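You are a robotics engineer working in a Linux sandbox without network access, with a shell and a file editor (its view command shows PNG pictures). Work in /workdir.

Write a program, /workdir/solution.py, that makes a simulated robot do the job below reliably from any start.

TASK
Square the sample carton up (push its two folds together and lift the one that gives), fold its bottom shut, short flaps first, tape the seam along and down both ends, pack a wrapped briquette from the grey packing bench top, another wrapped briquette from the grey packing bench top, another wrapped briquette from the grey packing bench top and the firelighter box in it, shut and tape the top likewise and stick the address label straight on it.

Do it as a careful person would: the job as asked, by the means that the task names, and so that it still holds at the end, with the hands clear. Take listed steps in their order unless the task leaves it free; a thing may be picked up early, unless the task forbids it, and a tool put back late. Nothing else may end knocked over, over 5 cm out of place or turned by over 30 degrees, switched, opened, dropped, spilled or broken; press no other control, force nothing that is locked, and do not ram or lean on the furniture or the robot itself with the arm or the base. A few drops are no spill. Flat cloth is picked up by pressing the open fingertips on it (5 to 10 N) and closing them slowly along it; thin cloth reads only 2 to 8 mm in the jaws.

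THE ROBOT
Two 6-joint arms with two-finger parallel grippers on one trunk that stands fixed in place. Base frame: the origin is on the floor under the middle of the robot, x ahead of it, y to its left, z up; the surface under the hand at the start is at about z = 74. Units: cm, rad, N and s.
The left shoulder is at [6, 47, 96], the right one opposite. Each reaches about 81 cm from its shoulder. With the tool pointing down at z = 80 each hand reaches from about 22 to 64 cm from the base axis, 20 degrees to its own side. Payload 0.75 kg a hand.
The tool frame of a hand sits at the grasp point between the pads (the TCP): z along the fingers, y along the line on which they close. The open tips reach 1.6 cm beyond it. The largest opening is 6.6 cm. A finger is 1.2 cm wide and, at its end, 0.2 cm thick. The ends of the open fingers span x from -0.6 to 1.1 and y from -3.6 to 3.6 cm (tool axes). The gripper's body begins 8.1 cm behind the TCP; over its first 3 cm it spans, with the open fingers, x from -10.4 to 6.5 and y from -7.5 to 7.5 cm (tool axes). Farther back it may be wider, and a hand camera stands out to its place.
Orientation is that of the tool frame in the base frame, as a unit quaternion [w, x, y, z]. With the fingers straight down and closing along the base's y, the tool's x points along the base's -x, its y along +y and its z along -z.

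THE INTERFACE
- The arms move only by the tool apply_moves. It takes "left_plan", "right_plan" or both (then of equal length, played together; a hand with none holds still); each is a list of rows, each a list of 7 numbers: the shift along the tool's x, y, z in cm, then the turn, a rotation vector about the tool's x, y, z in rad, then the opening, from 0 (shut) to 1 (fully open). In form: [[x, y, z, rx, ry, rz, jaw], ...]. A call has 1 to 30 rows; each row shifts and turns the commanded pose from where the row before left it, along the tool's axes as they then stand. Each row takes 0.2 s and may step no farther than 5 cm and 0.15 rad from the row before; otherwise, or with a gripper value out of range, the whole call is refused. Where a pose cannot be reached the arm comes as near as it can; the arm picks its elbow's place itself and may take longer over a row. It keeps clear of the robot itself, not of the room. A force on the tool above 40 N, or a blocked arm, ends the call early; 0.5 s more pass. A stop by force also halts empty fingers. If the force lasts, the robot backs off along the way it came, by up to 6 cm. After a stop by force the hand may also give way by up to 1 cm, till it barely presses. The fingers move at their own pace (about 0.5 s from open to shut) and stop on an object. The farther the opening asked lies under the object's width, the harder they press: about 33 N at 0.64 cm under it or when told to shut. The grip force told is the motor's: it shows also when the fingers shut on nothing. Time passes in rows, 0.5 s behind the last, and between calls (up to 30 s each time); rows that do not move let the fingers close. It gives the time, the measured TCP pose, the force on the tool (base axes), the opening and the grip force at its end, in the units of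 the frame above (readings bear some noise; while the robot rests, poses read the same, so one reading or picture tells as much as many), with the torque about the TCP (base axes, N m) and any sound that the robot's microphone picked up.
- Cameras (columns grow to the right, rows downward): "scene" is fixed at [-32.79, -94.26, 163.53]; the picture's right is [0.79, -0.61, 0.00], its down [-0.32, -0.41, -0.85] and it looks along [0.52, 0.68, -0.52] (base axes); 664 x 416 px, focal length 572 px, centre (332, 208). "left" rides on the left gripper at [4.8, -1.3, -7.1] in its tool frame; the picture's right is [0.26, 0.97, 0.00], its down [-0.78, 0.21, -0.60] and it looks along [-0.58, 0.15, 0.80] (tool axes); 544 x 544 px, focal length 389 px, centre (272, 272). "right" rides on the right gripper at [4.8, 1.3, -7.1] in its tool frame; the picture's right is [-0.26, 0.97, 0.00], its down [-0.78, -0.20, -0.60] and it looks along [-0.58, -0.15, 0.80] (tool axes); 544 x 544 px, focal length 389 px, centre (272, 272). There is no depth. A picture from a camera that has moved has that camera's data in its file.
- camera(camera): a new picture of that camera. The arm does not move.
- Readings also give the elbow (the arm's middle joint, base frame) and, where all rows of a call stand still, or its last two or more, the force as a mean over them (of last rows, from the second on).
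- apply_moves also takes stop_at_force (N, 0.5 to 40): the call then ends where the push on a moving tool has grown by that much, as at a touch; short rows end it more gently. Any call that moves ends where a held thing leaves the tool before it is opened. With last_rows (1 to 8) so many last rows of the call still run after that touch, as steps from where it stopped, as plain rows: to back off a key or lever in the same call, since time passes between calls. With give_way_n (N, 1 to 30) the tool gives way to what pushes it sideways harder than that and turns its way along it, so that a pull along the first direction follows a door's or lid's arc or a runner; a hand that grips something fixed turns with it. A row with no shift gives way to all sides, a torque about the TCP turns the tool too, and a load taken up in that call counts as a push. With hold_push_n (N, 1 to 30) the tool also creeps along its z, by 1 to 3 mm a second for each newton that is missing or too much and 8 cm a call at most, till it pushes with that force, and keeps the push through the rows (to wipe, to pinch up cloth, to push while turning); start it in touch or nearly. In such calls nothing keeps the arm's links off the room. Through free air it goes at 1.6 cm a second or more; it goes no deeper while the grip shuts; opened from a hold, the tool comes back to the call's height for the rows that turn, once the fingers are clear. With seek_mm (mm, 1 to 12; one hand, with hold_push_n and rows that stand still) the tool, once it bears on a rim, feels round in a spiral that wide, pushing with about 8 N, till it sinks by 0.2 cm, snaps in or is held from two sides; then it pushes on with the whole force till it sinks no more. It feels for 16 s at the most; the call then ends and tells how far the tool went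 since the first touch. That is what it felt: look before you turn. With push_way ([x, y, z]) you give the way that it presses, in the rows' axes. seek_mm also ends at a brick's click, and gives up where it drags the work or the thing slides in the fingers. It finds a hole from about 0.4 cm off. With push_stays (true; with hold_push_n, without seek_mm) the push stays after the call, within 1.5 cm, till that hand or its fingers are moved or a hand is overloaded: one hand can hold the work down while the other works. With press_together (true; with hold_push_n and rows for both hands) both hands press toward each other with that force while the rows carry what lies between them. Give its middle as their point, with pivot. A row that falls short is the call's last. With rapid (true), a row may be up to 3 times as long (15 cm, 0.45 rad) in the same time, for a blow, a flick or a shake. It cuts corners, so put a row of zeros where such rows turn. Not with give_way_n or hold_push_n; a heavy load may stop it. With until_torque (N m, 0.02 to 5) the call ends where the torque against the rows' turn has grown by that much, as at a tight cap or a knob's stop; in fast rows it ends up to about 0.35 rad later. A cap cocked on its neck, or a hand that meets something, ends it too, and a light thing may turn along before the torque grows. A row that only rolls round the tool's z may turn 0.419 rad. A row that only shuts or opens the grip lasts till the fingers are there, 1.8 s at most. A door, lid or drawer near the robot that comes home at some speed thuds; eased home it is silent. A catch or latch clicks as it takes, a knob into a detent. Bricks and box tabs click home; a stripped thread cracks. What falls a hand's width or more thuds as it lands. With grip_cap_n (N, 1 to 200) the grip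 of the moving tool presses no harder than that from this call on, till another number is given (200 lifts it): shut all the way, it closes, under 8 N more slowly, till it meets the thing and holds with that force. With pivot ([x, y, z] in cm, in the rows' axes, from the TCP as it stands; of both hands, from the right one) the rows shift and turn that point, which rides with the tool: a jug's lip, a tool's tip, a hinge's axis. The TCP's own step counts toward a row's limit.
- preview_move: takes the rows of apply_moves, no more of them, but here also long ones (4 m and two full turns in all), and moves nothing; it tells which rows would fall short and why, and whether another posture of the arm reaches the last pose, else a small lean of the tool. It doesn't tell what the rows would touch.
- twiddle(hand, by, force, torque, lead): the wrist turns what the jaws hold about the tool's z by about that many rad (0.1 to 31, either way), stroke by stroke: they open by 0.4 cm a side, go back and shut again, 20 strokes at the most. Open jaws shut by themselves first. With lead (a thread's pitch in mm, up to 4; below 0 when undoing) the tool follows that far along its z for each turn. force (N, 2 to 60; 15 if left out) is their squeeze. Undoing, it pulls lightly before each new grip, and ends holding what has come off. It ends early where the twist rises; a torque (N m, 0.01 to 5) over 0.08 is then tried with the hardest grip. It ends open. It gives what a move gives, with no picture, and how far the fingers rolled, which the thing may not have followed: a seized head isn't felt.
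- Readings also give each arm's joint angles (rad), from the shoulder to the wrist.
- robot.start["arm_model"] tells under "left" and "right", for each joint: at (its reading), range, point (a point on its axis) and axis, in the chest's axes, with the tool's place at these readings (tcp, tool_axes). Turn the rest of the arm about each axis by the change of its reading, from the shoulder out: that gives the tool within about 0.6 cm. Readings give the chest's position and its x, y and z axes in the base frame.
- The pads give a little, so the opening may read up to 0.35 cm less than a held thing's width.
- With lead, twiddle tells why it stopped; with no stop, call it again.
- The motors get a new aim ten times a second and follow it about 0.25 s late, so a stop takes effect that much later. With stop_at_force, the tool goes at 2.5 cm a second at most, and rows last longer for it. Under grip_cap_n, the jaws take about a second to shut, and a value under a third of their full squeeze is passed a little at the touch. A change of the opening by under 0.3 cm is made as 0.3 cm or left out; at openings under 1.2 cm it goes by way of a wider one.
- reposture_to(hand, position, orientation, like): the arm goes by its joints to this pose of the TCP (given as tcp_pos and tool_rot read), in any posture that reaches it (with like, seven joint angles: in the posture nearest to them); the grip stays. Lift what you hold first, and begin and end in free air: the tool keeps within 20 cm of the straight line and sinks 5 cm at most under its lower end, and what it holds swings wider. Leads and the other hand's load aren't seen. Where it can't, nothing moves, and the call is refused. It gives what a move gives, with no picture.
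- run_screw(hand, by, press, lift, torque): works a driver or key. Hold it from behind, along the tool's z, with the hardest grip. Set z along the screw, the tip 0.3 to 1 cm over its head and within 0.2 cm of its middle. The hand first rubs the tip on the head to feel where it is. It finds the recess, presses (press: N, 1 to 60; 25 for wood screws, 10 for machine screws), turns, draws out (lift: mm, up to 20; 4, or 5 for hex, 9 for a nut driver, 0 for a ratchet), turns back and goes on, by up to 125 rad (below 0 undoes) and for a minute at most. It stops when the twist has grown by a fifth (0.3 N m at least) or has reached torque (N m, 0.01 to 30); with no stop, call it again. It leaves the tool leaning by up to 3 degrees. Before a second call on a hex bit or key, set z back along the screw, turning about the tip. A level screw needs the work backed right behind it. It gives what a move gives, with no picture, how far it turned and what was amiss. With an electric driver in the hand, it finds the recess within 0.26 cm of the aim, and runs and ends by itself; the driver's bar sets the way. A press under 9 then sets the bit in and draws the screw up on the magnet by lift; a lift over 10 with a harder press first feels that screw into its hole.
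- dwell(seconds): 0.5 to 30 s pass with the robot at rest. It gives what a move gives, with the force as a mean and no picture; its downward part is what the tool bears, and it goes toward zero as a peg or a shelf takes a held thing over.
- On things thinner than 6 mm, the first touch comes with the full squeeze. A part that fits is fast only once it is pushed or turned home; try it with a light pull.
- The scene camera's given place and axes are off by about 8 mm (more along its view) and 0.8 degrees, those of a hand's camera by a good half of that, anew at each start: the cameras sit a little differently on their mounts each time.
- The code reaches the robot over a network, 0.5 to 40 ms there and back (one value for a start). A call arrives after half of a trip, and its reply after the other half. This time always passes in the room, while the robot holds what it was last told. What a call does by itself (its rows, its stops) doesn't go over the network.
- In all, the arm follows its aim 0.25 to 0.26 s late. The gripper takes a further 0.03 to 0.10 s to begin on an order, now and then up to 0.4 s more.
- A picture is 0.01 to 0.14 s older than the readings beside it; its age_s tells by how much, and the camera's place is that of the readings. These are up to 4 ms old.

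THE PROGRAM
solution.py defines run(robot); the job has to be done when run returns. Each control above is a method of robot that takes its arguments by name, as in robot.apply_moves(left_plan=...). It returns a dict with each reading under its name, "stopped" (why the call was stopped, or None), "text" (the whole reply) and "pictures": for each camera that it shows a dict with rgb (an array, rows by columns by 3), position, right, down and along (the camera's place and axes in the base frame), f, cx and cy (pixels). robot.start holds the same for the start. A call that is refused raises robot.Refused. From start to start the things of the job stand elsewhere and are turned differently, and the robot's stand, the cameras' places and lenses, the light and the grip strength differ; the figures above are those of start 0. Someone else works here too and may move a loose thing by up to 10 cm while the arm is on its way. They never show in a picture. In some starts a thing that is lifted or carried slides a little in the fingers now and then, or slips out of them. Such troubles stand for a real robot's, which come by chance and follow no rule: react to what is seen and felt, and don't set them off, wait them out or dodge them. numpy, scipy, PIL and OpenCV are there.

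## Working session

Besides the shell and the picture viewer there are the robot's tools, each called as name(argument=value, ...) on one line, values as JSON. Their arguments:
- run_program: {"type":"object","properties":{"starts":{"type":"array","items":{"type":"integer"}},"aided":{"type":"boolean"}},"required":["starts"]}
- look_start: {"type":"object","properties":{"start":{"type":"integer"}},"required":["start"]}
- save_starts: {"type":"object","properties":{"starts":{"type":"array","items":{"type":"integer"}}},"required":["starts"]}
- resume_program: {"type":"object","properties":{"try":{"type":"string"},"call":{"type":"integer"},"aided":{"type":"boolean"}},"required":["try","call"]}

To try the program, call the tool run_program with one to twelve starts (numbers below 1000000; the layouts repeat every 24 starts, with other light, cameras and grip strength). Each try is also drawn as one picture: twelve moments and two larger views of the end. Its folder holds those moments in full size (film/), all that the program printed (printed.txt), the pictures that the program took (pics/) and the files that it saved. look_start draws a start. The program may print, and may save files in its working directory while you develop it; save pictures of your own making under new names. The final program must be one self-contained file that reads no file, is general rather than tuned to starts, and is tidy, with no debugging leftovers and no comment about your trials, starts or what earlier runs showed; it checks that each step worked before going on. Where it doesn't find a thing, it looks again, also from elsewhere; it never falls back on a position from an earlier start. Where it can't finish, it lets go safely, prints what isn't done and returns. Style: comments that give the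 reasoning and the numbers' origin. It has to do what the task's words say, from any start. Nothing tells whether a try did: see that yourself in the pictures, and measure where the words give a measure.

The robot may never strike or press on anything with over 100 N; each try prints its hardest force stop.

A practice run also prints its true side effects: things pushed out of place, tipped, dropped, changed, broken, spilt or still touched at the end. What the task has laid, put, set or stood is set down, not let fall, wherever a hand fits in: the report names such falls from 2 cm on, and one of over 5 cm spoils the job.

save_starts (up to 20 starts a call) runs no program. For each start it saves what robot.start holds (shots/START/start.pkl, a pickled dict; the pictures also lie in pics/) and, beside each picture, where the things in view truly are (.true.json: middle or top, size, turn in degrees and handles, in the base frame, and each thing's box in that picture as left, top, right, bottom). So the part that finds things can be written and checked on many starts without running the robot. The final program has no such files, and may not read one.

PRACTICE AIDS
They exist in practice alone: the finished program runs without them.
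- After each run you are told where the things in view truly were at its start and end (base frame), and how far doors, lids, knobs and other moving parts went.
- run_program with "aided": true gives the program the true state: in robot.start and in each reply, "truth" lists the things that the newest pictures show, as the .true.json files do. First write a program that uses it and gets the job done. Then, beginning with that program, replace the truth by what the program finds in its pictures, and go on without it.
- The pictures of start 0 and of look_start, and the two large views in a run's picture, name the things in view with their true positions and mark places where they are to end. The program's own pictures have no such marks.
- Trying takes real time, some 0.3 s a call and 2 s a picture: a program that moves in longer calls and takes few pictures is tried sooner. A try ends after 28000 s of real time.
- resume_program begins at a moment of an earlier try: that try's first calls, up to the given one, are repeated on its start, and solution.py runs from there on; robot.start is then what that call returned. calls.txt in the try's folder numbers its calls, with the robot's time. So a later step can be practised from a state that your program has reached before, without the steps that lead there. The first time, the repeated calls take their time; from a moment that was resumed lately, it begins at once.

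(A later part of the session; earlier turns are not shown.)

```bash
cd /workdir; wc src2/*; cat m mk.py exp/o.py ed.py simall; cat src2/a_geom.py src2/b_arm.py
```

```text
   128    439   3522 src2/a_geom.py
   178   1551   9885 src2/b_arm.py
   306   1803  15338 src2/c_bot.py
    72    419   3003 src2/d_things.py
   202   1358  10267 src2/e_view.py
   225   1593  11460 src2/f_find.py
   153    880   7823 src2/g_look.py
   188   1726  10553 src2/h_ways.py
   116    650   5482 src2/i_hand.py
   510   2911  25561 src2/j_job.py
    72    303   4294 src2/z_dev.py
  2150  13633 107188 total
#!/bin/bash
cd /workdir; python3 mk.py exp/dv.py exp/o.py "$@"
import sys,pickle,glob,os
# mk.py [final] exp/x.py [run[:start] call]
a=sys.argv[1:];files=[x for x in a if x.endswith('.py')];rest=[x for x in a if not x.endswith('.py') and x!='final']
src=sorted(glob.glob('/workdir/src2/*.py'))
if 'final' in a: src=[s for s in src if 'z_dev' not in s]
t=''.join(open(f).read() for f in src)+''.join('\n'+open(f).read() for f in files)
if rest:
    r=rest[0].split(':');d=glob.glob(f'/workdir/runs/{int(r[0]):03d}_start{r[1] if len(r)>1 else "*"}')[0]
    st=pickle.load(open(d+'/log.pkl','rb'))['states'][int(rest[1])]
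    t+=f'\nSTATE=pickle.loads({pickle.dumps((int(rest[1]),st))!r})\n'
open('/workdir/solution.py','w').write(t)
ATTEMPTS=3
def sub(f,a,b,n=1):
    f='/workdir/src2/'+[x for x in __import__('os').listdir('/workdir/src2') if x[0]==f][0] if len(f)==1 else f
    t=open(f).read();assert a in t,(f,a);assert n!=1 or t.count(a)==1,('many',a);open(f,'w').write(t.replace(a,b))
def between(f,a,b,new):
    f='/workdir/src2/'+[x for x in __import__('os').listdir('/workdir/src2') if x[0]==f][0]
    t=open(f).read();i=t.index(a);k=t.index(b,i+len(a)) if b else len(t);open(f,'w').write(t[:i]+new+t[k:])
(./py sim.py 24 25 26 27 28 > tmp/o1 2>&1 &  ./py sim.py 30 31 33 39 44 > tmp/o2 2>&1; wait); cat tmp/o1 tmp/o2 | grep -Ev "\] \[30 (0|-1|-2) "
import contextlib
import copy
import functools
import itertools
import math
import re

import cv2
import numpy as np
from scipy.interpolate import interp1d
from scipy.ndimage import gaussian_filter1d, minimum_filter1d
from scipy.spatial.transform import Rotation

# ----------------------------------------------------------------------------------------------
# Geometry. Lengths are in cm; angles are in rad unless a function says degrees.
# ----------------------------------------------------------------------------------------------

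X, Y, Z = np.eye(3)
HANDS = ("left", "right")
OTHER = {"left": "right", "right": "left"}
BENCH = 74.0  # height of the bench top, from the task


class Trouble(Exception):
    """A step cannot be done, or its check failed."""


def vec(*values):
    return np.array(values, float)


def norm(v):
    return np.linalg.norm(v, axis=-1)


def unit(v):
    v = np.asarray(v, float)
    return v / np.linalg.norm(v, axis=-1, keepdims=True)


def cos(degrees):
    return np.cos(np.radians(degrees))


def sin(degrees):
    return np.sin(np.radians(degrees))


def heading(degrees):
    return vec(cos(degrees), sin(degrees), 0)


def bearing(v):
    """Direction of v on the bench, in degrees."""
    return math.degrees(math.atan2(v[1], v[0]))


def rot(v):
    return cv2.Rodrigues(np.asarray(v, float))[0]


def about(axis, degrees):
    return rot(axis * math.radians(degrees))


def rotvec(R):
    return Rotation.from_matrix(R).as_rotvec()


def axes(z, x=None, y=None):
    """The rotation with this z axis whose x (or y) axis is nearest to the one given."""
    z = unit(z)
    y = np.cross(z, x) if y is None else np.asarray(y, float)
    y = unit(y - z * (y @ z))
    return np.column_stack([np.cross(y, z), y, z])


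class Pose:
    """A frame: origin p and axes R. pose @ thing takes a pose or points to the outer frame."""

    def __init__(self, p=(0, 0, 0), R=np.eye(3)):
        self.p, self.R = np.array(p, float), np.array(R, float)
        self.x, self.y, self.z = self.R.T

    def __matmul__(self, thing):
        if isinstance(thing, Pose):
            return Pose(self.p + self.R @ thing.p, self.R @ thing.R)
        return self.p + np.asarray(thing, float) @ self.R.T

    def __add__(self, shift):
        return Pose(self.p + shift, self.R)

    def __sub__(self, shift):
        return Pose(self.p - shift, self.R)

    def inv(self):
        return Pose(-self.p @ self.R, self.R.T)

    def back(self, distance):
        return self + -distance * self.z

    def turned(self, R, centre):
        return Pose(centre + R @ (self.p - centre), R @ self.R)


def flat(p, degrees, z=BENCH):
    """An upright frame at height z whose x axis has the given bearing."""
    return Pose((p[0], p[1], z), about(Z, degrees))


def placed(R, local, point):
    """The pose with axes R whose own point `local` lies at `point`."""
    return Pose(point - R @ local, R)


def block(frame, low, high):
    """A box, as (pose of its middle, half sizes), from two opposite corners in a frame."""
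    low, high = np.array(low, float), np.array(high, float)
    return Pose(frame @ ((low + high) / 2), frame.R), np.abs(high - low) / 2


def box_distance(points, boxes):
    """Signed distance from each point to the nearest of the boxes."""
    nearest = np.full(points.shape[:-1], 99.0)
    for frame, half in boxes:
        d = np.abs((points - frame.p) @ frame.R) - half
        nearest = np.minimum(nearest, norm(np.maximum(d, 0)) + np.minimum(d.max(-1), 0))
    return nearest


# ----------------------------------------------------------------------------------------------
# One arm: kinematics, joint errors and a hull of spheres
# ----------------------------------------------------------------------------------------------

# Link lengths, the elbow's offset angle and the joint ranges are those of
# robot.start["arm_model"]. Its third joint is fixed, which leaves six.
UPPER_ARM, FOREARM, HAND, ELBOW_OFFSET = 30.585, 30.0, 19.97, 0.1959
JOINT_LOW = vec(-3.054, -1.815, 0.035, -3.054, -1.832, -3.054)
JOINT_HIGH = vec(3.054, 1.2217, 3.106, 3.054, 2.199, 3.054)
OPEN = 6.6  # widest opening of the jaws

# The servos stop short by a dead band and sag under the arm's weight. Both were fitted to the
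# difference between commanded and read joint angles in free air, and are added to each command.
DEAD_BAND = np.radians([0.12, 0.53, 0.42, 0.18, 0.18, 0.15])
SAG_PER_NM = np.radians([0, 0.15, 0.13, 0.5, 0.3, 0])
# Under a push they give way like springs (fitted to the torque readings). A hand presses with a
# chosen force, and stays in place, when its command lies that much beyond what it touches.
GIVE_PER_NM = np.radians([0.8, 0.2, 0.25, 0.9, 0.45, 5.0])

# Spheres (x, y, z, radius) round the gripper in the tool frame, measured in pictures that one
# hand took of the other. A finger's y counts outward from its pad.
FINGER = vec((.25, .1, 1.15, .5), (.2, .5, -.3, .9), (.9, 1.2, -2.3, 1), (-.8, 1.2, -2.3, 1),
             (1.8, 1.55, -4.5, 1.2), (-1.7, 1.55, -4.5, 1.2))
BODY = vec(*[(0, y, -8.4, 1.8) for y in (-6.2, -3.7, -1.2, 1.2, 3.7, 6.2)],  # rail
           *[(x, y, z, 1.9) for x, z in ((-10, -11), (-7.6, -11.9)) for y in (-.8, .8)],  # mount
           (-5, 0, -12, 1.6), (-1.2, 0, -11.3, 3), (0, 0, -15.5, 3.8), (0, 0, -20, 3.6))  # motors
TOOL_IN_WRIST = np.column_stack([-Z, Y, X])


def spin(axis, angles):
    """Rotations about a coordinate axis (0, 1 or 2), one for each angle."""
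    i, j = (axis + 1) % 3, (axis + 2) % 3
    R = np.zeros((len(angles), 3, 3))
    R[:, axis, axis] = 1
    R[:, i, i] = R[:, j, j] = np.cos(angles)
    R[:, j, i] = np.sin(angles)
    R[:, i, j] = -R[:, j, i]
    return R


class Arm:
    """Joint angles are always the motors' readings; poses are true ones, as far as calibrated."""

    def __init__(self, hand):
        self.hand = hand
        self.side = 1.0 if hand == "left" else -1.0
        self.sign = vec(-self.side, 1, 1, -self.side, 1, -self.side)  # the left arm is mirrored
        self.shoulder = vec(6, 47 * self.side, 96)
        self.offset = np.zeros(6)  # true joint angles less the readings
        self.shift = np.zeros(3)  # true place of the shoulder less the given one
        self.mount = self.camera = None  # the camera's given and true pose in the tool frame
        self.cast = np.zeros(2)  # how warm and how red the grey bench looks to that camera
        self.q = None  # where the arm was last sent
        self.gap = OPEN  # the opening last asked for
        self.load = np.zeros((0, 4))  # spheres round what the hand holds, in the tool frame
        self.push = np.zeros(6)  # the force (N) and torque (N cm) it was last told to exert
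        self.sent = None  # the pose the robot has as its command
        self.trend = np.zeros(6)  # each joint's last direction, for the dead band

    def chain(self, Q, true=True):
        """TCP, tool axes, joint centres (shoulder, elbow, wrist) and joint axes for rows of Q."""
        a = (np.atleast_2d(Q) + self.offset * true) * self.sign
        shoulder = np.tile(self.shoulder + self.shift * true, (len(a), 1))
        waist = spin(2, a[:, 0])
        elbow = shoulder + UPPER_ARM * (waist @ spin(1, a[:, 1] + ELBOW_OFFSET))[:, :, 2]
        fore = waist @ spin(1, a[:, 1] + a[:, 2] - np.pi / 2) @ spin(0, a[:, 3])
        wrist = elbow + FOREARM * fore[:, :, 0]
        R = fore @ spin(1, a[:, 4]) @ spin(0, a[:, 5]) @ TOOL_IN_WRIST
        joint_axes = np.stack([waist[:, :, 2], waist[:, :, 1], waist[:, :, 1], fore[:, :, 0],
                               fore[:, :, 1], R[:, :, 2]], 1) * self.sign[:, None]
        return wrist + HAND * R[:, :, 2], R, (shoulder, elbow, wrist), joint_axes

    def tool(self, q=None, true=True):
        p, R = self.chain(self.q if q is None else q, true)[:2]
        return Pose(p[0], R[0])

    def sag(self, q, push=np.zeros(6)):
        """How far each joint gives under a push and the links' weights (kg, of a ViperX 300)."""
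        p, R, centres, joint_axes = self.chain(q, False)
        (s, e, w), z = [c[0] for c in centres], R[0, :, 2]
        joints, torque = np.array([s, s, e, w, w, w]), np.zeros(6)
        links = ((.79, s + .68 * (e - s)), (.32, e + .35 * (w - e)), (.41, e + .84 * (w - e)),
                 (.115, w + 4.7 * z), (.6, w + 11 * z))
        for n, (mass, centre) in enumerate(links, 2):
            torque[:n] += mass * .0981 * np.cross(centre - joints[:n], joint_axes[0, :n])[:, 2]
        pushing = ((np.cross(p - joints, push[:3]) + push[3:]) * joint_axes[0]).sum(1) / 100
        return SAG_PER_NM * torque - GIVE_PER_NM * pushing

    def solve(self, P, R, roll=None, flip=1):
        """Joint angles along the tool places P and axes R, without a jump of the wrist.

        The forearm's roll goes on from `roll`, else `flip` picks one of the two wrist postures.
        Where the wrist is nearly straight the roll follows only in part: an exact answer
        would spin it round for the sake of a degree.
        """
        z = R[:, :, 2]
        for _ in range(2):
            w = P - HAND * z - self.shoulder - self.shift
            d = np.clip(norm(w), 1, UPPER_ARM + FOREARM - 1e-6)
            slope = np.arctan2(np.hypot(w[:, 0], w[:, 1]), w[:, 2])
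            upper = slope - np.arccos((UPPER_ARM**2 + d * d - FOREARM**2) / (2 * UPPER_ARM * d))
            lower = slope + np.arccos((FOREARM**2 + d * d - UPPER_ARM**2) / (2 * FOREARM * d))
            waist = np.arctan2(w[:, 1], w[:, 0])
            fore = spin(2, waist) @ spin(1, lower - np.pi / 2)
            M = fore.transpose(0, 2, 1) @ R @ TOOL_IN_WRIST.T
            exact = np.arctan2(flip * M[:, 1, 0], -flip * M[:, 2, 0])
            now = exact[0] if roll is None else (roll + self.offset[3]) * self.sign[3]
            rolls = np.zeros(len(P))
            for i, bent in enumerate(1 - M[:, 0, 0] ** 2):
                now += ((exact[i] - now + np.pi / 2) % np.pi - np.pi / 2) * min(1, bent / .12**2)
                rolls[i] = now
            pitch = np.arctan2(M[:, 1, 0] * np.sin(rolls) - M[:, 2, 0] * np.cos(rolls), M[:, 0, 0])
            wrist = spin(0, rolls) @ spin(1, pitch)
            z = (fore @ wrist)[:, :, 0]
        rest = wrist.transpose(0, 2, 1) @ M
        twist = np.unwrap(np.arctan2(rest[:, 2, 1] - rest[:, 1, 2], rest[:, 1, 1] + rest[:, 2, 2]))
        upper -= ELBOW_OFFSET
        angles = np.column_stack([waist, upper, lower - upper, rolls, pitch, twist])
        return angles * self.sign - self.offset

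    def spheres(self, Q, gap):
        """Centres (rows of Q, spheres, 3) and radii: the fingers, the body, the arm, the load."""
        p, R, (shoulder, elbow, wrist), _ = self.chain(Q)
        lens = vec((5.2, -1.4 * self.side, -8, 1.3))
        parts = np.vstack([FINGER, FINGER * vec(1, -1, 1, 1), BODY, lens, self.load])
        local = np.tile(parts[:, :3], (len(p), 1, 1))
        local[:, :FINGERS, 1] += np.reshape(gap, (-1, 1)) / 2 * np.sign(parts[:FINGERS, 1])
        centres = p[:, None] + local @ R.transpose(0, 2, 1)
        links = [elbow + t * (wrist - elbow) for t in (0, .2, .4, .55, .7, .85)]
        links += [shoulder + t * (elbow - shoulder) for t in (.6, .8)]
        n = len(parts) - len(self.load)
        return (np.concatenate([centres[:, :n], np.stack(links, 1), centres[:, n:]], 1),
                np.r_[parts[:n, 3], np.full(len(links), 3.4), parts[n:, 3]])


FINGERS = 2 * len(FINGER)  # so many of an arm's spheres are the fingers'
ARM = FINGERS + len(BODY) + 9  # and so many its own, before those of its load


def joint_room(Q):
    """Least angle left to a joint's end. The elbow's is 0.3 rad short of the stretched arm."""
    low = JOINT_LOW.copy()
    low[2] = ELBOW_OFFSET + 0.3
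    return np.minimum(Q - low, JOINT_HIGH - Q).min()


def wrist_room(Q):
    """A nearly straight wrist counts as little room (cm); one at an end, or spinning, as none."""
    spinning = np.abs(np.diff(Q[:, 3])).max(initial=0)
    to_end = np.minimum(Q - JOINT_LOW, JOINT_HIGH - Q)[:, 3:].min()
    return min(0.6 + 5 * np.abs(Q[:, 4]).min(), 6 * (0.75 - spinning), 200 * (to_end - .02))


class Aim:
    """A point of a hand's way: its pose, its opening (None: as before) and the force it exerts."""

    def __init__(self, pose, gap=None, force=(0, 0, 0), at=(0, 0, 0)):
        self.pose, self.gap = pose, gap
        self.push = np.r_[force, np.cross(pose.R @ at, force)]


def interpolate(ways, step, turn):
    """Cut lists of aims, one for each hand and played together, into rows: P, R, gaps, pushes."""
    count = max(len(way) for way in ways.values())
    ways = {hand: way + way[-1:] * (count - len(way)) for hand, way in ways.items()}
    rows = {hand: [(a.pose.p, a.pose.R, a.gap, a.push)] for hand, (a, *_) in ways.items()}
    for k in range(1, count):
        legs = {hand: (b.pose.p - a.pose.p, rotvec(a.pose.R.T @ b.pose.R), b.push - a.push)
                for hand, way in ways.items() for a, b in [way[k - 1:k + 1]]}
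        n = max(1, *(math.ceil(max(norm(d) / step, norm(v) / turn, norm(f[:3]) / 3))
                     for d, v, f in legs.values()))
        for hand, (d, v, f) in legs.items():
            a, b = ways[hand][k - 1:k + 1]
            rows[hand] += [(a.pose.p + d * t, a.pose.R @ rot(v * t), b.gap, a.push + f * t)
                           for t in np.arange(1, n + 1) / n]
    return {hand: [np.array(column) for column in zip(*rows[hand])] for hand in ways}
```

```bash
cd /workdir; cat src2/c_bot.py src2/d_things.py
```

```text
# ----------------------------------------------------------------------------------------------
# Both arms: checked moves among the known things
# ----------------------------------------------------------------------------------------------

# The robot's own plate (front edge and top triangulated from hand pictures), the arms' feet on
# it, and the camera pole.
PLATE = 17.7
ROBOT_BODY = [block(Pose(), (-30, -62, 70), (PLATE, 62, 83.6)),
              block(Pose(), (-2, 39, 83), (14, 55, 93)), block(Pose(), (-2, -55, 83), (14, -39, 93)),
              block(Pose(), (1, 42, 93), (11, 52, 101)), block(Pose(), (1, -52, 93), (11, -42, 101)),
              block(Pose(), (-30, -8, 83), (-6, 8, 170))]


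class Mover:
    def __init__(self, robot):
        self.robot, self.reply = robot, robot.start
        self.arms = {hand: Arm(hand) for hand in HANDS}
        self.world = {"bench": [block(Pose(), (0, -150, 0), (150, 150, BENCH))], "robot": ROBOT_BODY}
        self.heard = ""  # the sounds of the last move
        self.random = np.random.default_rng(0)

    # -- readings

    def joints(self, hand):
        return np.delete(np.array(self.reply[hand + "_joint angles"], float), 2)

    def where(self, hand):
        return self.arms[hand].tool(self.joints(hand))

    def aim(self, hand):
        return self.arms[hand].tool()

    def opening(self, hand):
        return self.reply[hand + "_finger_gap"]

    # -- commands

    def settle(self, hand, q=None, push=np.zeros(6)):
        """Send the arm to q (or where it is) by an absolute command, so that its aim is known."""
        arm = self.arms[hand]
        q = self.joints(hand) if q is None else q
        command = q - arm.sag(q, push)
        pose = arm.tool(command, true=False)
        x, y, z, w = Rotation.from_matrix(pose.R).as_quat()
        self.reply = self.robot.reposture_to(hand=hand, position=pose.p.tolist(),
                                             orientation=[w, x, y, z],
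                                             like=np.insert(command, 2, 0).tolist())
        arm.q, arm.push, arm.sent, arm.trend = q, push, pose, np.zeros(6)

    def play(self, paths, rest=0):
        """Run {hand: (joint rows, gaps, pushes)} and then `rest` still rows."""
        first, count = 0, max(len(path[0]) for path in paths.values()) + rest
        self.heard = ""
        while first < count:
            plans = {}
            for hand, (Q, gaps, pushes) in paths.items():
                arm, rows = self.arms[hand], []
                for i in np.minimum(np.arange(first, min(first + 30, count)), len(Q) - 1):
                    arm.trend = np.clip(arm.trend + (Q[i] - arm.q) / .003, -1, 1)
                    arm.q, arm.gap, arm.push = Q[i], float(gaps[i]), pushes[i]
                    command = arm.q - arm.sag(arm.q, arm.push) + DEAD_BAND * arm.trend
                    pose = arm.tool(command, true=False)
                    row, arm.sent = arm.sent.inv() @ pose, pose
                    rows.append([*row.p.tolist(), *rotvec(row.R).tolist(), arm.gap / OPEN])
                plans[hand + "_plan"] = rows
            self.reply = self.robot.apply_moves(**plans)
            self.heard += str(self.reply.get("heard", ""))
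            if self.reply["stopped"]:
                for hand, arm in self.arms.items():  # a stop makes both aim where they stand
                    arm.q, arm.push = self.joints(hand), np.zeros(6)
                    arm.sent = arm.tool(arm.q - arm.sag(arm.q), true=False)
                raise Trouble(self.reply["stopped"])
            # The robot gives up on a row that rolls a nearly straight wrist. Going there by the
            # joints gets past it.
            short = [re.search(r"\d+", str(note)) for key, note in self.reply.items()
                     if "out of reach" in key]
            first += int(short[0].group()) + 1 if short else 30
            for hand, (Q, _, pushes) in paths.items() if short else ():
                i = min(first, len(Q)) - 1
                self.settle(hand, Q[i], pushes[i])

    def aims(self, hand, way):
        """A way may be a pose, an aim or a list of them; a gap holds till the next is given."""
        gap, full = self.arms[hand].gap, []
        for point in way if isinstance(way, list) else [way]:
            point = copy.copy(point) if isinstance(point, Aim) else Aim(point)
            gap = point.gap = gap if point.gap is None else point.gap
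            full.append(point)
        return full

    def go(self, step=2.0, turn=0.1, rest=0, **ways):
        """Move in straight lines through the given aims, `step` cm and `turn` rad a row."""
        for hand, way in ways.items():
            ways[hand] = self.aims(hand, self.aim(hand)) + self.aims(hand, way)
            ways[hand][0].push = self.arms[hand].push
        paths, cuts = {}, 1
        for hand, (P, R, gaps, pushes) in interpolate(ways, step, turn).items():
            Q = self.arms[hand].solve(P, R, self.arms[hand].q[3])
            if joint_room(Q[1:]) < -0.2 or np.any((Q[1:] > JOINT_HIGH) | (Q[1:] < JOINT_LOW)):
                raise Trouble(f"the {hand} arm cannot reach along its way")
            paths[hand] = Q, gaps, pushes
            cuts = np.maximum(cuts, np.ceil(np.abs(np.diff(Q, axis=0)).max(1) / .2))
        times = np.r_[0, np.cumsum(cuts)]  # no joint is to turn by more than 0.2 rad in a row
        self.play({hand: [interp1d(times, column, axis=0)(np.arange(1, times[-1] + 1))
                          for column in path] for hand, path in paths.items()}, rest)

    def grip(self, hand, gap):
        arm = self.arms[hand]
        self.play({hand: ([arm.q], [gap], [arm.push])}, rest=3)
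        return self.opening(hand)

    def lag(self, hand):
        return self.aim(hand).p - self.where(hand).p

    def needed_force(self, hand, most):
        """The force that the hand should be told to exert, to make good most of its lag."""
        arm = self.arms[hand]
        give = [arm.tool(arm.q + arm.sag(arm.q) - arm.sag(arm.q, np.r_[newton, 0, 0, 0])).p - arm.tool().p
                for newton in (X, Y, Z)]
        # 0.15 cm/N is added, so that friction does not call for much force where the arm is stiff.
        force = arm.push[:3] + .8 * np.linalg.solve(give + .15 * np.eye(3), self.lag(hand))
        return force * most / max(norm(force), most)

    # -- planning

    def hull(self, hand, Q=None, gaps=None):
        arm = self.arms[hand]
        gaps = self.opening(hand) if gaps is None or len(arm.load) else gaps
        return arm.spheres(arm.q if Q is None else Q, gaps)

    def clearance(self, hull, other=None, touch=(), poke=(), ignore=()):
        """For each row, the room round an arm.

        Fingers and load may meet the things in `touch`, the fingertips alone those in `poke`.
        """
        centres, radii = hull
        room, n = np.full(len(centres), 99.0), np.arange(len(radii))
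        for name, boxes in self.world.items():
            if name not in ignore:
                part = ((n >= FINGERS) & (n < ARM) if name in touch else
                        (n != 0) & (n != len(FINGER)) if name in poke else n)
                room = np.minimum(room, (box_distance(centres[:, part], boxes) - radii[part]).min(1))
        if other is not None:
            apart = norm(centres[:, :, None] - other[0][:, None]) - radii[:, None] - other[1]
            room = np.minimum(room, apart.min((1, 2)) - 1)  # the robot keeps about 1 cm itself
        return room

    def rate(self, ways, beat=-99.0, **kinds):
        """Least room (cm) along ways that are played together, and the joint angles along them.

        A joint's room counts as 1 cm for each 0.05 rad. Of equally good postures the one nearer
        to the present one wins. Ways that cannot `beat` a given room are not looked at in full.
        """
        rows = interpolate({hand: self.aims(hand, way) for hand, way in ways.items()}, 2.5, .2)
        room, paths = 99.0, {}
        for hand, (P, R, *_) in rows.items():
            arm = self.arms[hand]
            both = [arm.solve(P, R, flip=flip) for flip in (1, -1)]
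            paths[hand] = max(both, key=lambda Q: min(joint_room(Q), .2) - .003 * norm(Q[0] - arm.q))
            room = min(room, 20 * joint_room(paths[hand]), wrist_room(paths[hand]))
        other = None
        for hand, Q in paths.items():
            if room > beat:
                hull = self.hull(hand, Q, rows[hand][2])
                room, other = min(room, self.clearance(hull, other, **kinds).min()), hull
        return room, paths

    def roomiest(self, options, make, enough=1.5, need=0.0, **kinds):
        """The first option whose ways, make(*option), have enough room, or else the roomiest.

        Gives the room and the option, which is None if none has what is needed.
        """
        most, best = need, None
        for option in options:
            room = self.rate(make(*option), beat=most, **kinds)[0]
            if room > most:
                most, best = room, option
            if room >= enough:
                break
        return most, best

    def choose(self, what, *args, **kinds):
        best = self.roomiest(*args, **kinds)[1]
        if best is None:
            raise Trouble(f"there is no room to {what}")
        return best

    def plan(self, what, options, make, *limits, **kinds):
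        return make(*self.choose(what, options, make, *limits, **kinds))

    @contextlib.contextmanager
    def keeping_out(self, *boxes):
        self.world["kept free"] = list(boxes)
        try:
            yield
        finally:
            del self.world["kept free"]

    def choose_pair(self, what, options, make, enough=1.5, need=0.0, **kinds):
        """An option for each hand's way, make(hand, *option), such that the two go together."""
        options = list(options)
        good = [sorted(options, key=lambda o: -min(enough, self.rate({hand: make(hand, *o)}, need,
                                                                     **kinds)[0]))[:5]
                for hand in HANDS]
        pair = self.choose(what, itertools.product(*good),
                           lambda *two: {hand: make(hand, *o) for hand, o in zip(HANDS, two)},
                           enough, need, **kinds)
        return dict(zip(HANDS, pair))

    def route(self, hand, goal, gap, margin):
        """Postures from here to the goal, joined by clear straight lines in joint space."""
        start, other = self.arms[hand].q, self.hull(OTHER[hand])
        ends = np.array([start, goal])
        tight = self.clearance(self.hull(hand, ends, gap), other) - .15

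        def clear(a, b):
            Q = np.linspace(a, b, int(norm((b - a) * vec(55, 55, 45, 18, 25, 14)) / 2) + 2)
            # The robot is given poses, so it cannot be told to roll a straight wrist.
            if np.abs(Q[:, 4]).min() < .15 and abs(b[3] - a[3]) > abs(b[4] - a[4]) + .05:
                return False
            # Near its ends a route need only be as clear as they are.
            need = np.minimum(margin, (tight + 4 * norm(Q[:, None] - ends)).min(1))
            return bool((self.clearance(self.hull(hand, Q, gap), other) >= need).all())

        if clear(start, goal):
            return [start, goal]
        trees = [[start]], [[goal]]  # each entry is a route from that tree's root
        for n in range(500):
            # Detours begin small and lean upward (shoulder back), where the free air is.
            spread = min(1, .15 + n / 100)
            via = start + self.random.uniform() * (goal - start)
            via += spread * self.random.normal((0, -.4, -.2, 0, 0, 0), (.4, .35, .4, .8, .7, .8))
            via = np.clip(via, JOINT_LOW + vec(1.2, .5, .5, .1, .1, .1), JOINT_HIGH - .1)
            joined = []
            for tree in trees:
                for branch in sorted(tree, key=lambda b: norm(b[-1] - via) + .2 * len(b))[:2]:
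                    if clear(branch[-1], via):
                        tree.append(branch + [via])
                        joined.append(branch)
                        break
            if len(joined) == 2:
                points, k = joined[0] + [via] + joined[1][::-1], 1
                while k < len(points) - 1:
                    if clear(points[k - 1], points[k + 1]):
                        del points[k]
                    else:
                        k += 1
                return points
        raise Trouble(f"the {hand} arm finds no clear way")

    def travel(self, hand, goal, gap=None):
        """Go through free air to a posture, easing in and out so that the arm does not swing."""
        arm = self.arms[hand]
        gap = arm.gap if gap is None else gap
        margin = 4.5 if len(arm.load) else 2.5  # a load may have turned in the fingers
        points, rows = self.route(hand, goal, max(gap, self.opening(hand)), margin), []
            P, R = arm.chain(np.linspace(a, b, 21))[:2]
            turn = Rotation.from_matrix(R[:-1].transpose(0, 2, 1) @ R[1:]).magnitude().max()
            n = max(20 * norm(np.diff(P, axis=0)).max() / 4, 20 * turn / .125,
                    np.abs(b - a).max() / .15)  # within a row's 5 cm and 0.15 rad
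            steps = np.r_[.4, np.ones(math.ceil(max(n - .8, 0))), .4]
            rows += [a + (b - a) * t for t in np.cumsum(steps) / steps.sum()]
        self.play({hand: (rows, [gap] * len(rows), np.zeros((len(rows), 6)))})
        if np.abs(self.joints(hand) - goal).max() > .05:
            self.settle(hand, goal)

    def retreat(self, hand):
        """Draw a hand straight out of a tight place, the way that gains most room."""
        here, other = self.aim(hand), self.hull(OTHER[hand])
        if self.clearance(self.hull(hand), other)[0] < 1:
            def gain(shift):
                path = self.arms[hand].solve(here.p + np.outer((.2, .5, 1), shift),
                                             np.array([here.R] * 3), self.arms[hand].q[3])
                room = self.clearance(self.hull(hand, path), other)
                return np.minimum(room, 2).sum() + min(0, 200 * joint_room(path))

            ways = [-here.z, Z, Z - here.z, self.arms[hand].shoulder - here.p] + [Z + heading(b) for b in range(0, 360, 60)]
            self.go(**{hand: here + max(5 * unit(ways), key=gain)})

    def park(self, hand):
        self.retreat(hand)
        self.travel(hand, vec(.25, -.3, 1.75, 0, 1.65, 0))  # high up, before its own shoulder

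    def begin(self, ways):
        """Bring the hands to the first poses of their ways. An idle hand makes way."""
        paths = self.rate(ways, beat=99)[1]

        def room(hand):
            path = paths[hand] if len(ways) == 1 else paths[hand][0]
            return self.clearance(self.hull(hand, path), self.hull(OTHER[hand]), ignore=self.world).min()

        for n, hand in enumerate(sorted(ways, key=room, reverse=True)):
            if n == 0 and room(hand) < 4 and not self.arms[OTHER[hand]].push.any():
                self.park(OTHER[hand])
            self.retreat(hand)
            self.travel(hand, paths[hand][0], self.aims(hand, ways[hand])[0].gap)

    def follow(self, ways, **how):
        self.begin(ways)
        self.go(**{hand: way[1:] for hand, way in ways.items()}, **how)

    def wait(self, seconds):
        self.reply = self.robot.dwell(seconds=seconds)


# ----------------------------------------------------------------------------------------------
# The things of the job. Their sizes were measured in calibrated hand pictures.
# ----------------------------------------------------------------------------------------------

LENGTH, WIDTH, BOARD = 22.0, 15.0, 0.3  # the carton's inside, and its card
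LONG_HINGE, SHORT_HINGE = 5.1, 4.7  # from the middle of the walls to the flaps' creases
LID = 5.25  # and to the outside of the shut flaps
FLAP = 7.55
BOTTOM, TOP = -1, 1


class Carton:
    """x runs along the seams, z toward the top, from the middle. Walls 0 and 2 are the long ones.

    As the flat carton lies, wall 0 is on the bench and x points to the left fold.
    """

    def __init__(self, pose, skew):
        self.pose, self.skew = pose, skew  # skew: degrees between the walls at the two folds
        self.flaps = {end: np.zeros(4) for end in (BOTTOM, TOP)}  # degrees inward

    def wall(self, i):
        """The frame in the middle of a wall's inner face (y inward), and its half sizes."""
        a, b = LENGTH / 2 * X, WIDTH / 2 * heading(180 - self.skew)
        middle, along = ((-b, a), (a, b), (b, -a), (-a, -b))[i]
        frame = self.pose @ Pose(middle, axes(Z, x=along))
        return frame, norm(along), SHORT_HINGE if i % 2 else LONG_HINGE

    def flap(self, end, i, degrees=None):
        """The frame on a flap's crease: z out along the flap, y to its inner side."""
        frame, _, hinge = self.wall(i)
        a = self.flaps[end][i] if degrees is None else degrees
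        return frame @ Pose(end * hinge * Z, axes((0, sin(a), end * cos(a)), x=end * X))

    def panels(self):
        boxes = []
        for i in range(4):
            frame, half, hinge = self.wall(i)
            boxes.append(block(frame, (-half, -BOARD, -hinge), (half, 0, hinge)))
            boxes += [block(self.flap(end, i), (BOARD - half, -BOARD, 0), (half - BOARD, 0, FLAP))
                      for end in (BOTTOM, TOP)]
        return boxes

    def points(self):
        grid = vec(*itertools.product(np.linspace(-1, 1, 5), [0], (-1, 0, 1)))
        return np.vstack([frame @ (half * grid) for frame, half in self.panels()])

    def at(self, pose):
        other = copy.deepcopy(self)
        other.pose = pose
        return other

    def moved(self, shift, degrees):
        return self.at(Pose(self.pose.p + shift, about(Z, degrees) @ self.pose.R))

    def skewed(self, skew):
        """Lying on a wall, its middle rises with the skew."""
        other = self.at(self.pose + (not self.up) * WIDTH / 2 * (sin(skew) - sin(self.skew)) * Z)
        other.skew = skew
        return other

    @property
    def up(self):
        """The end that is uppermost, or 0 while the carton lies on a wall."""
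        return round(self.pose.z[2])

    @property
    def lid(self):
        """The upright frame in the middle of the upper end's seam, once that is shut."""
        return Pose(self.pose.p + LID * Z, axes(Z, x=self.pose.x))
```

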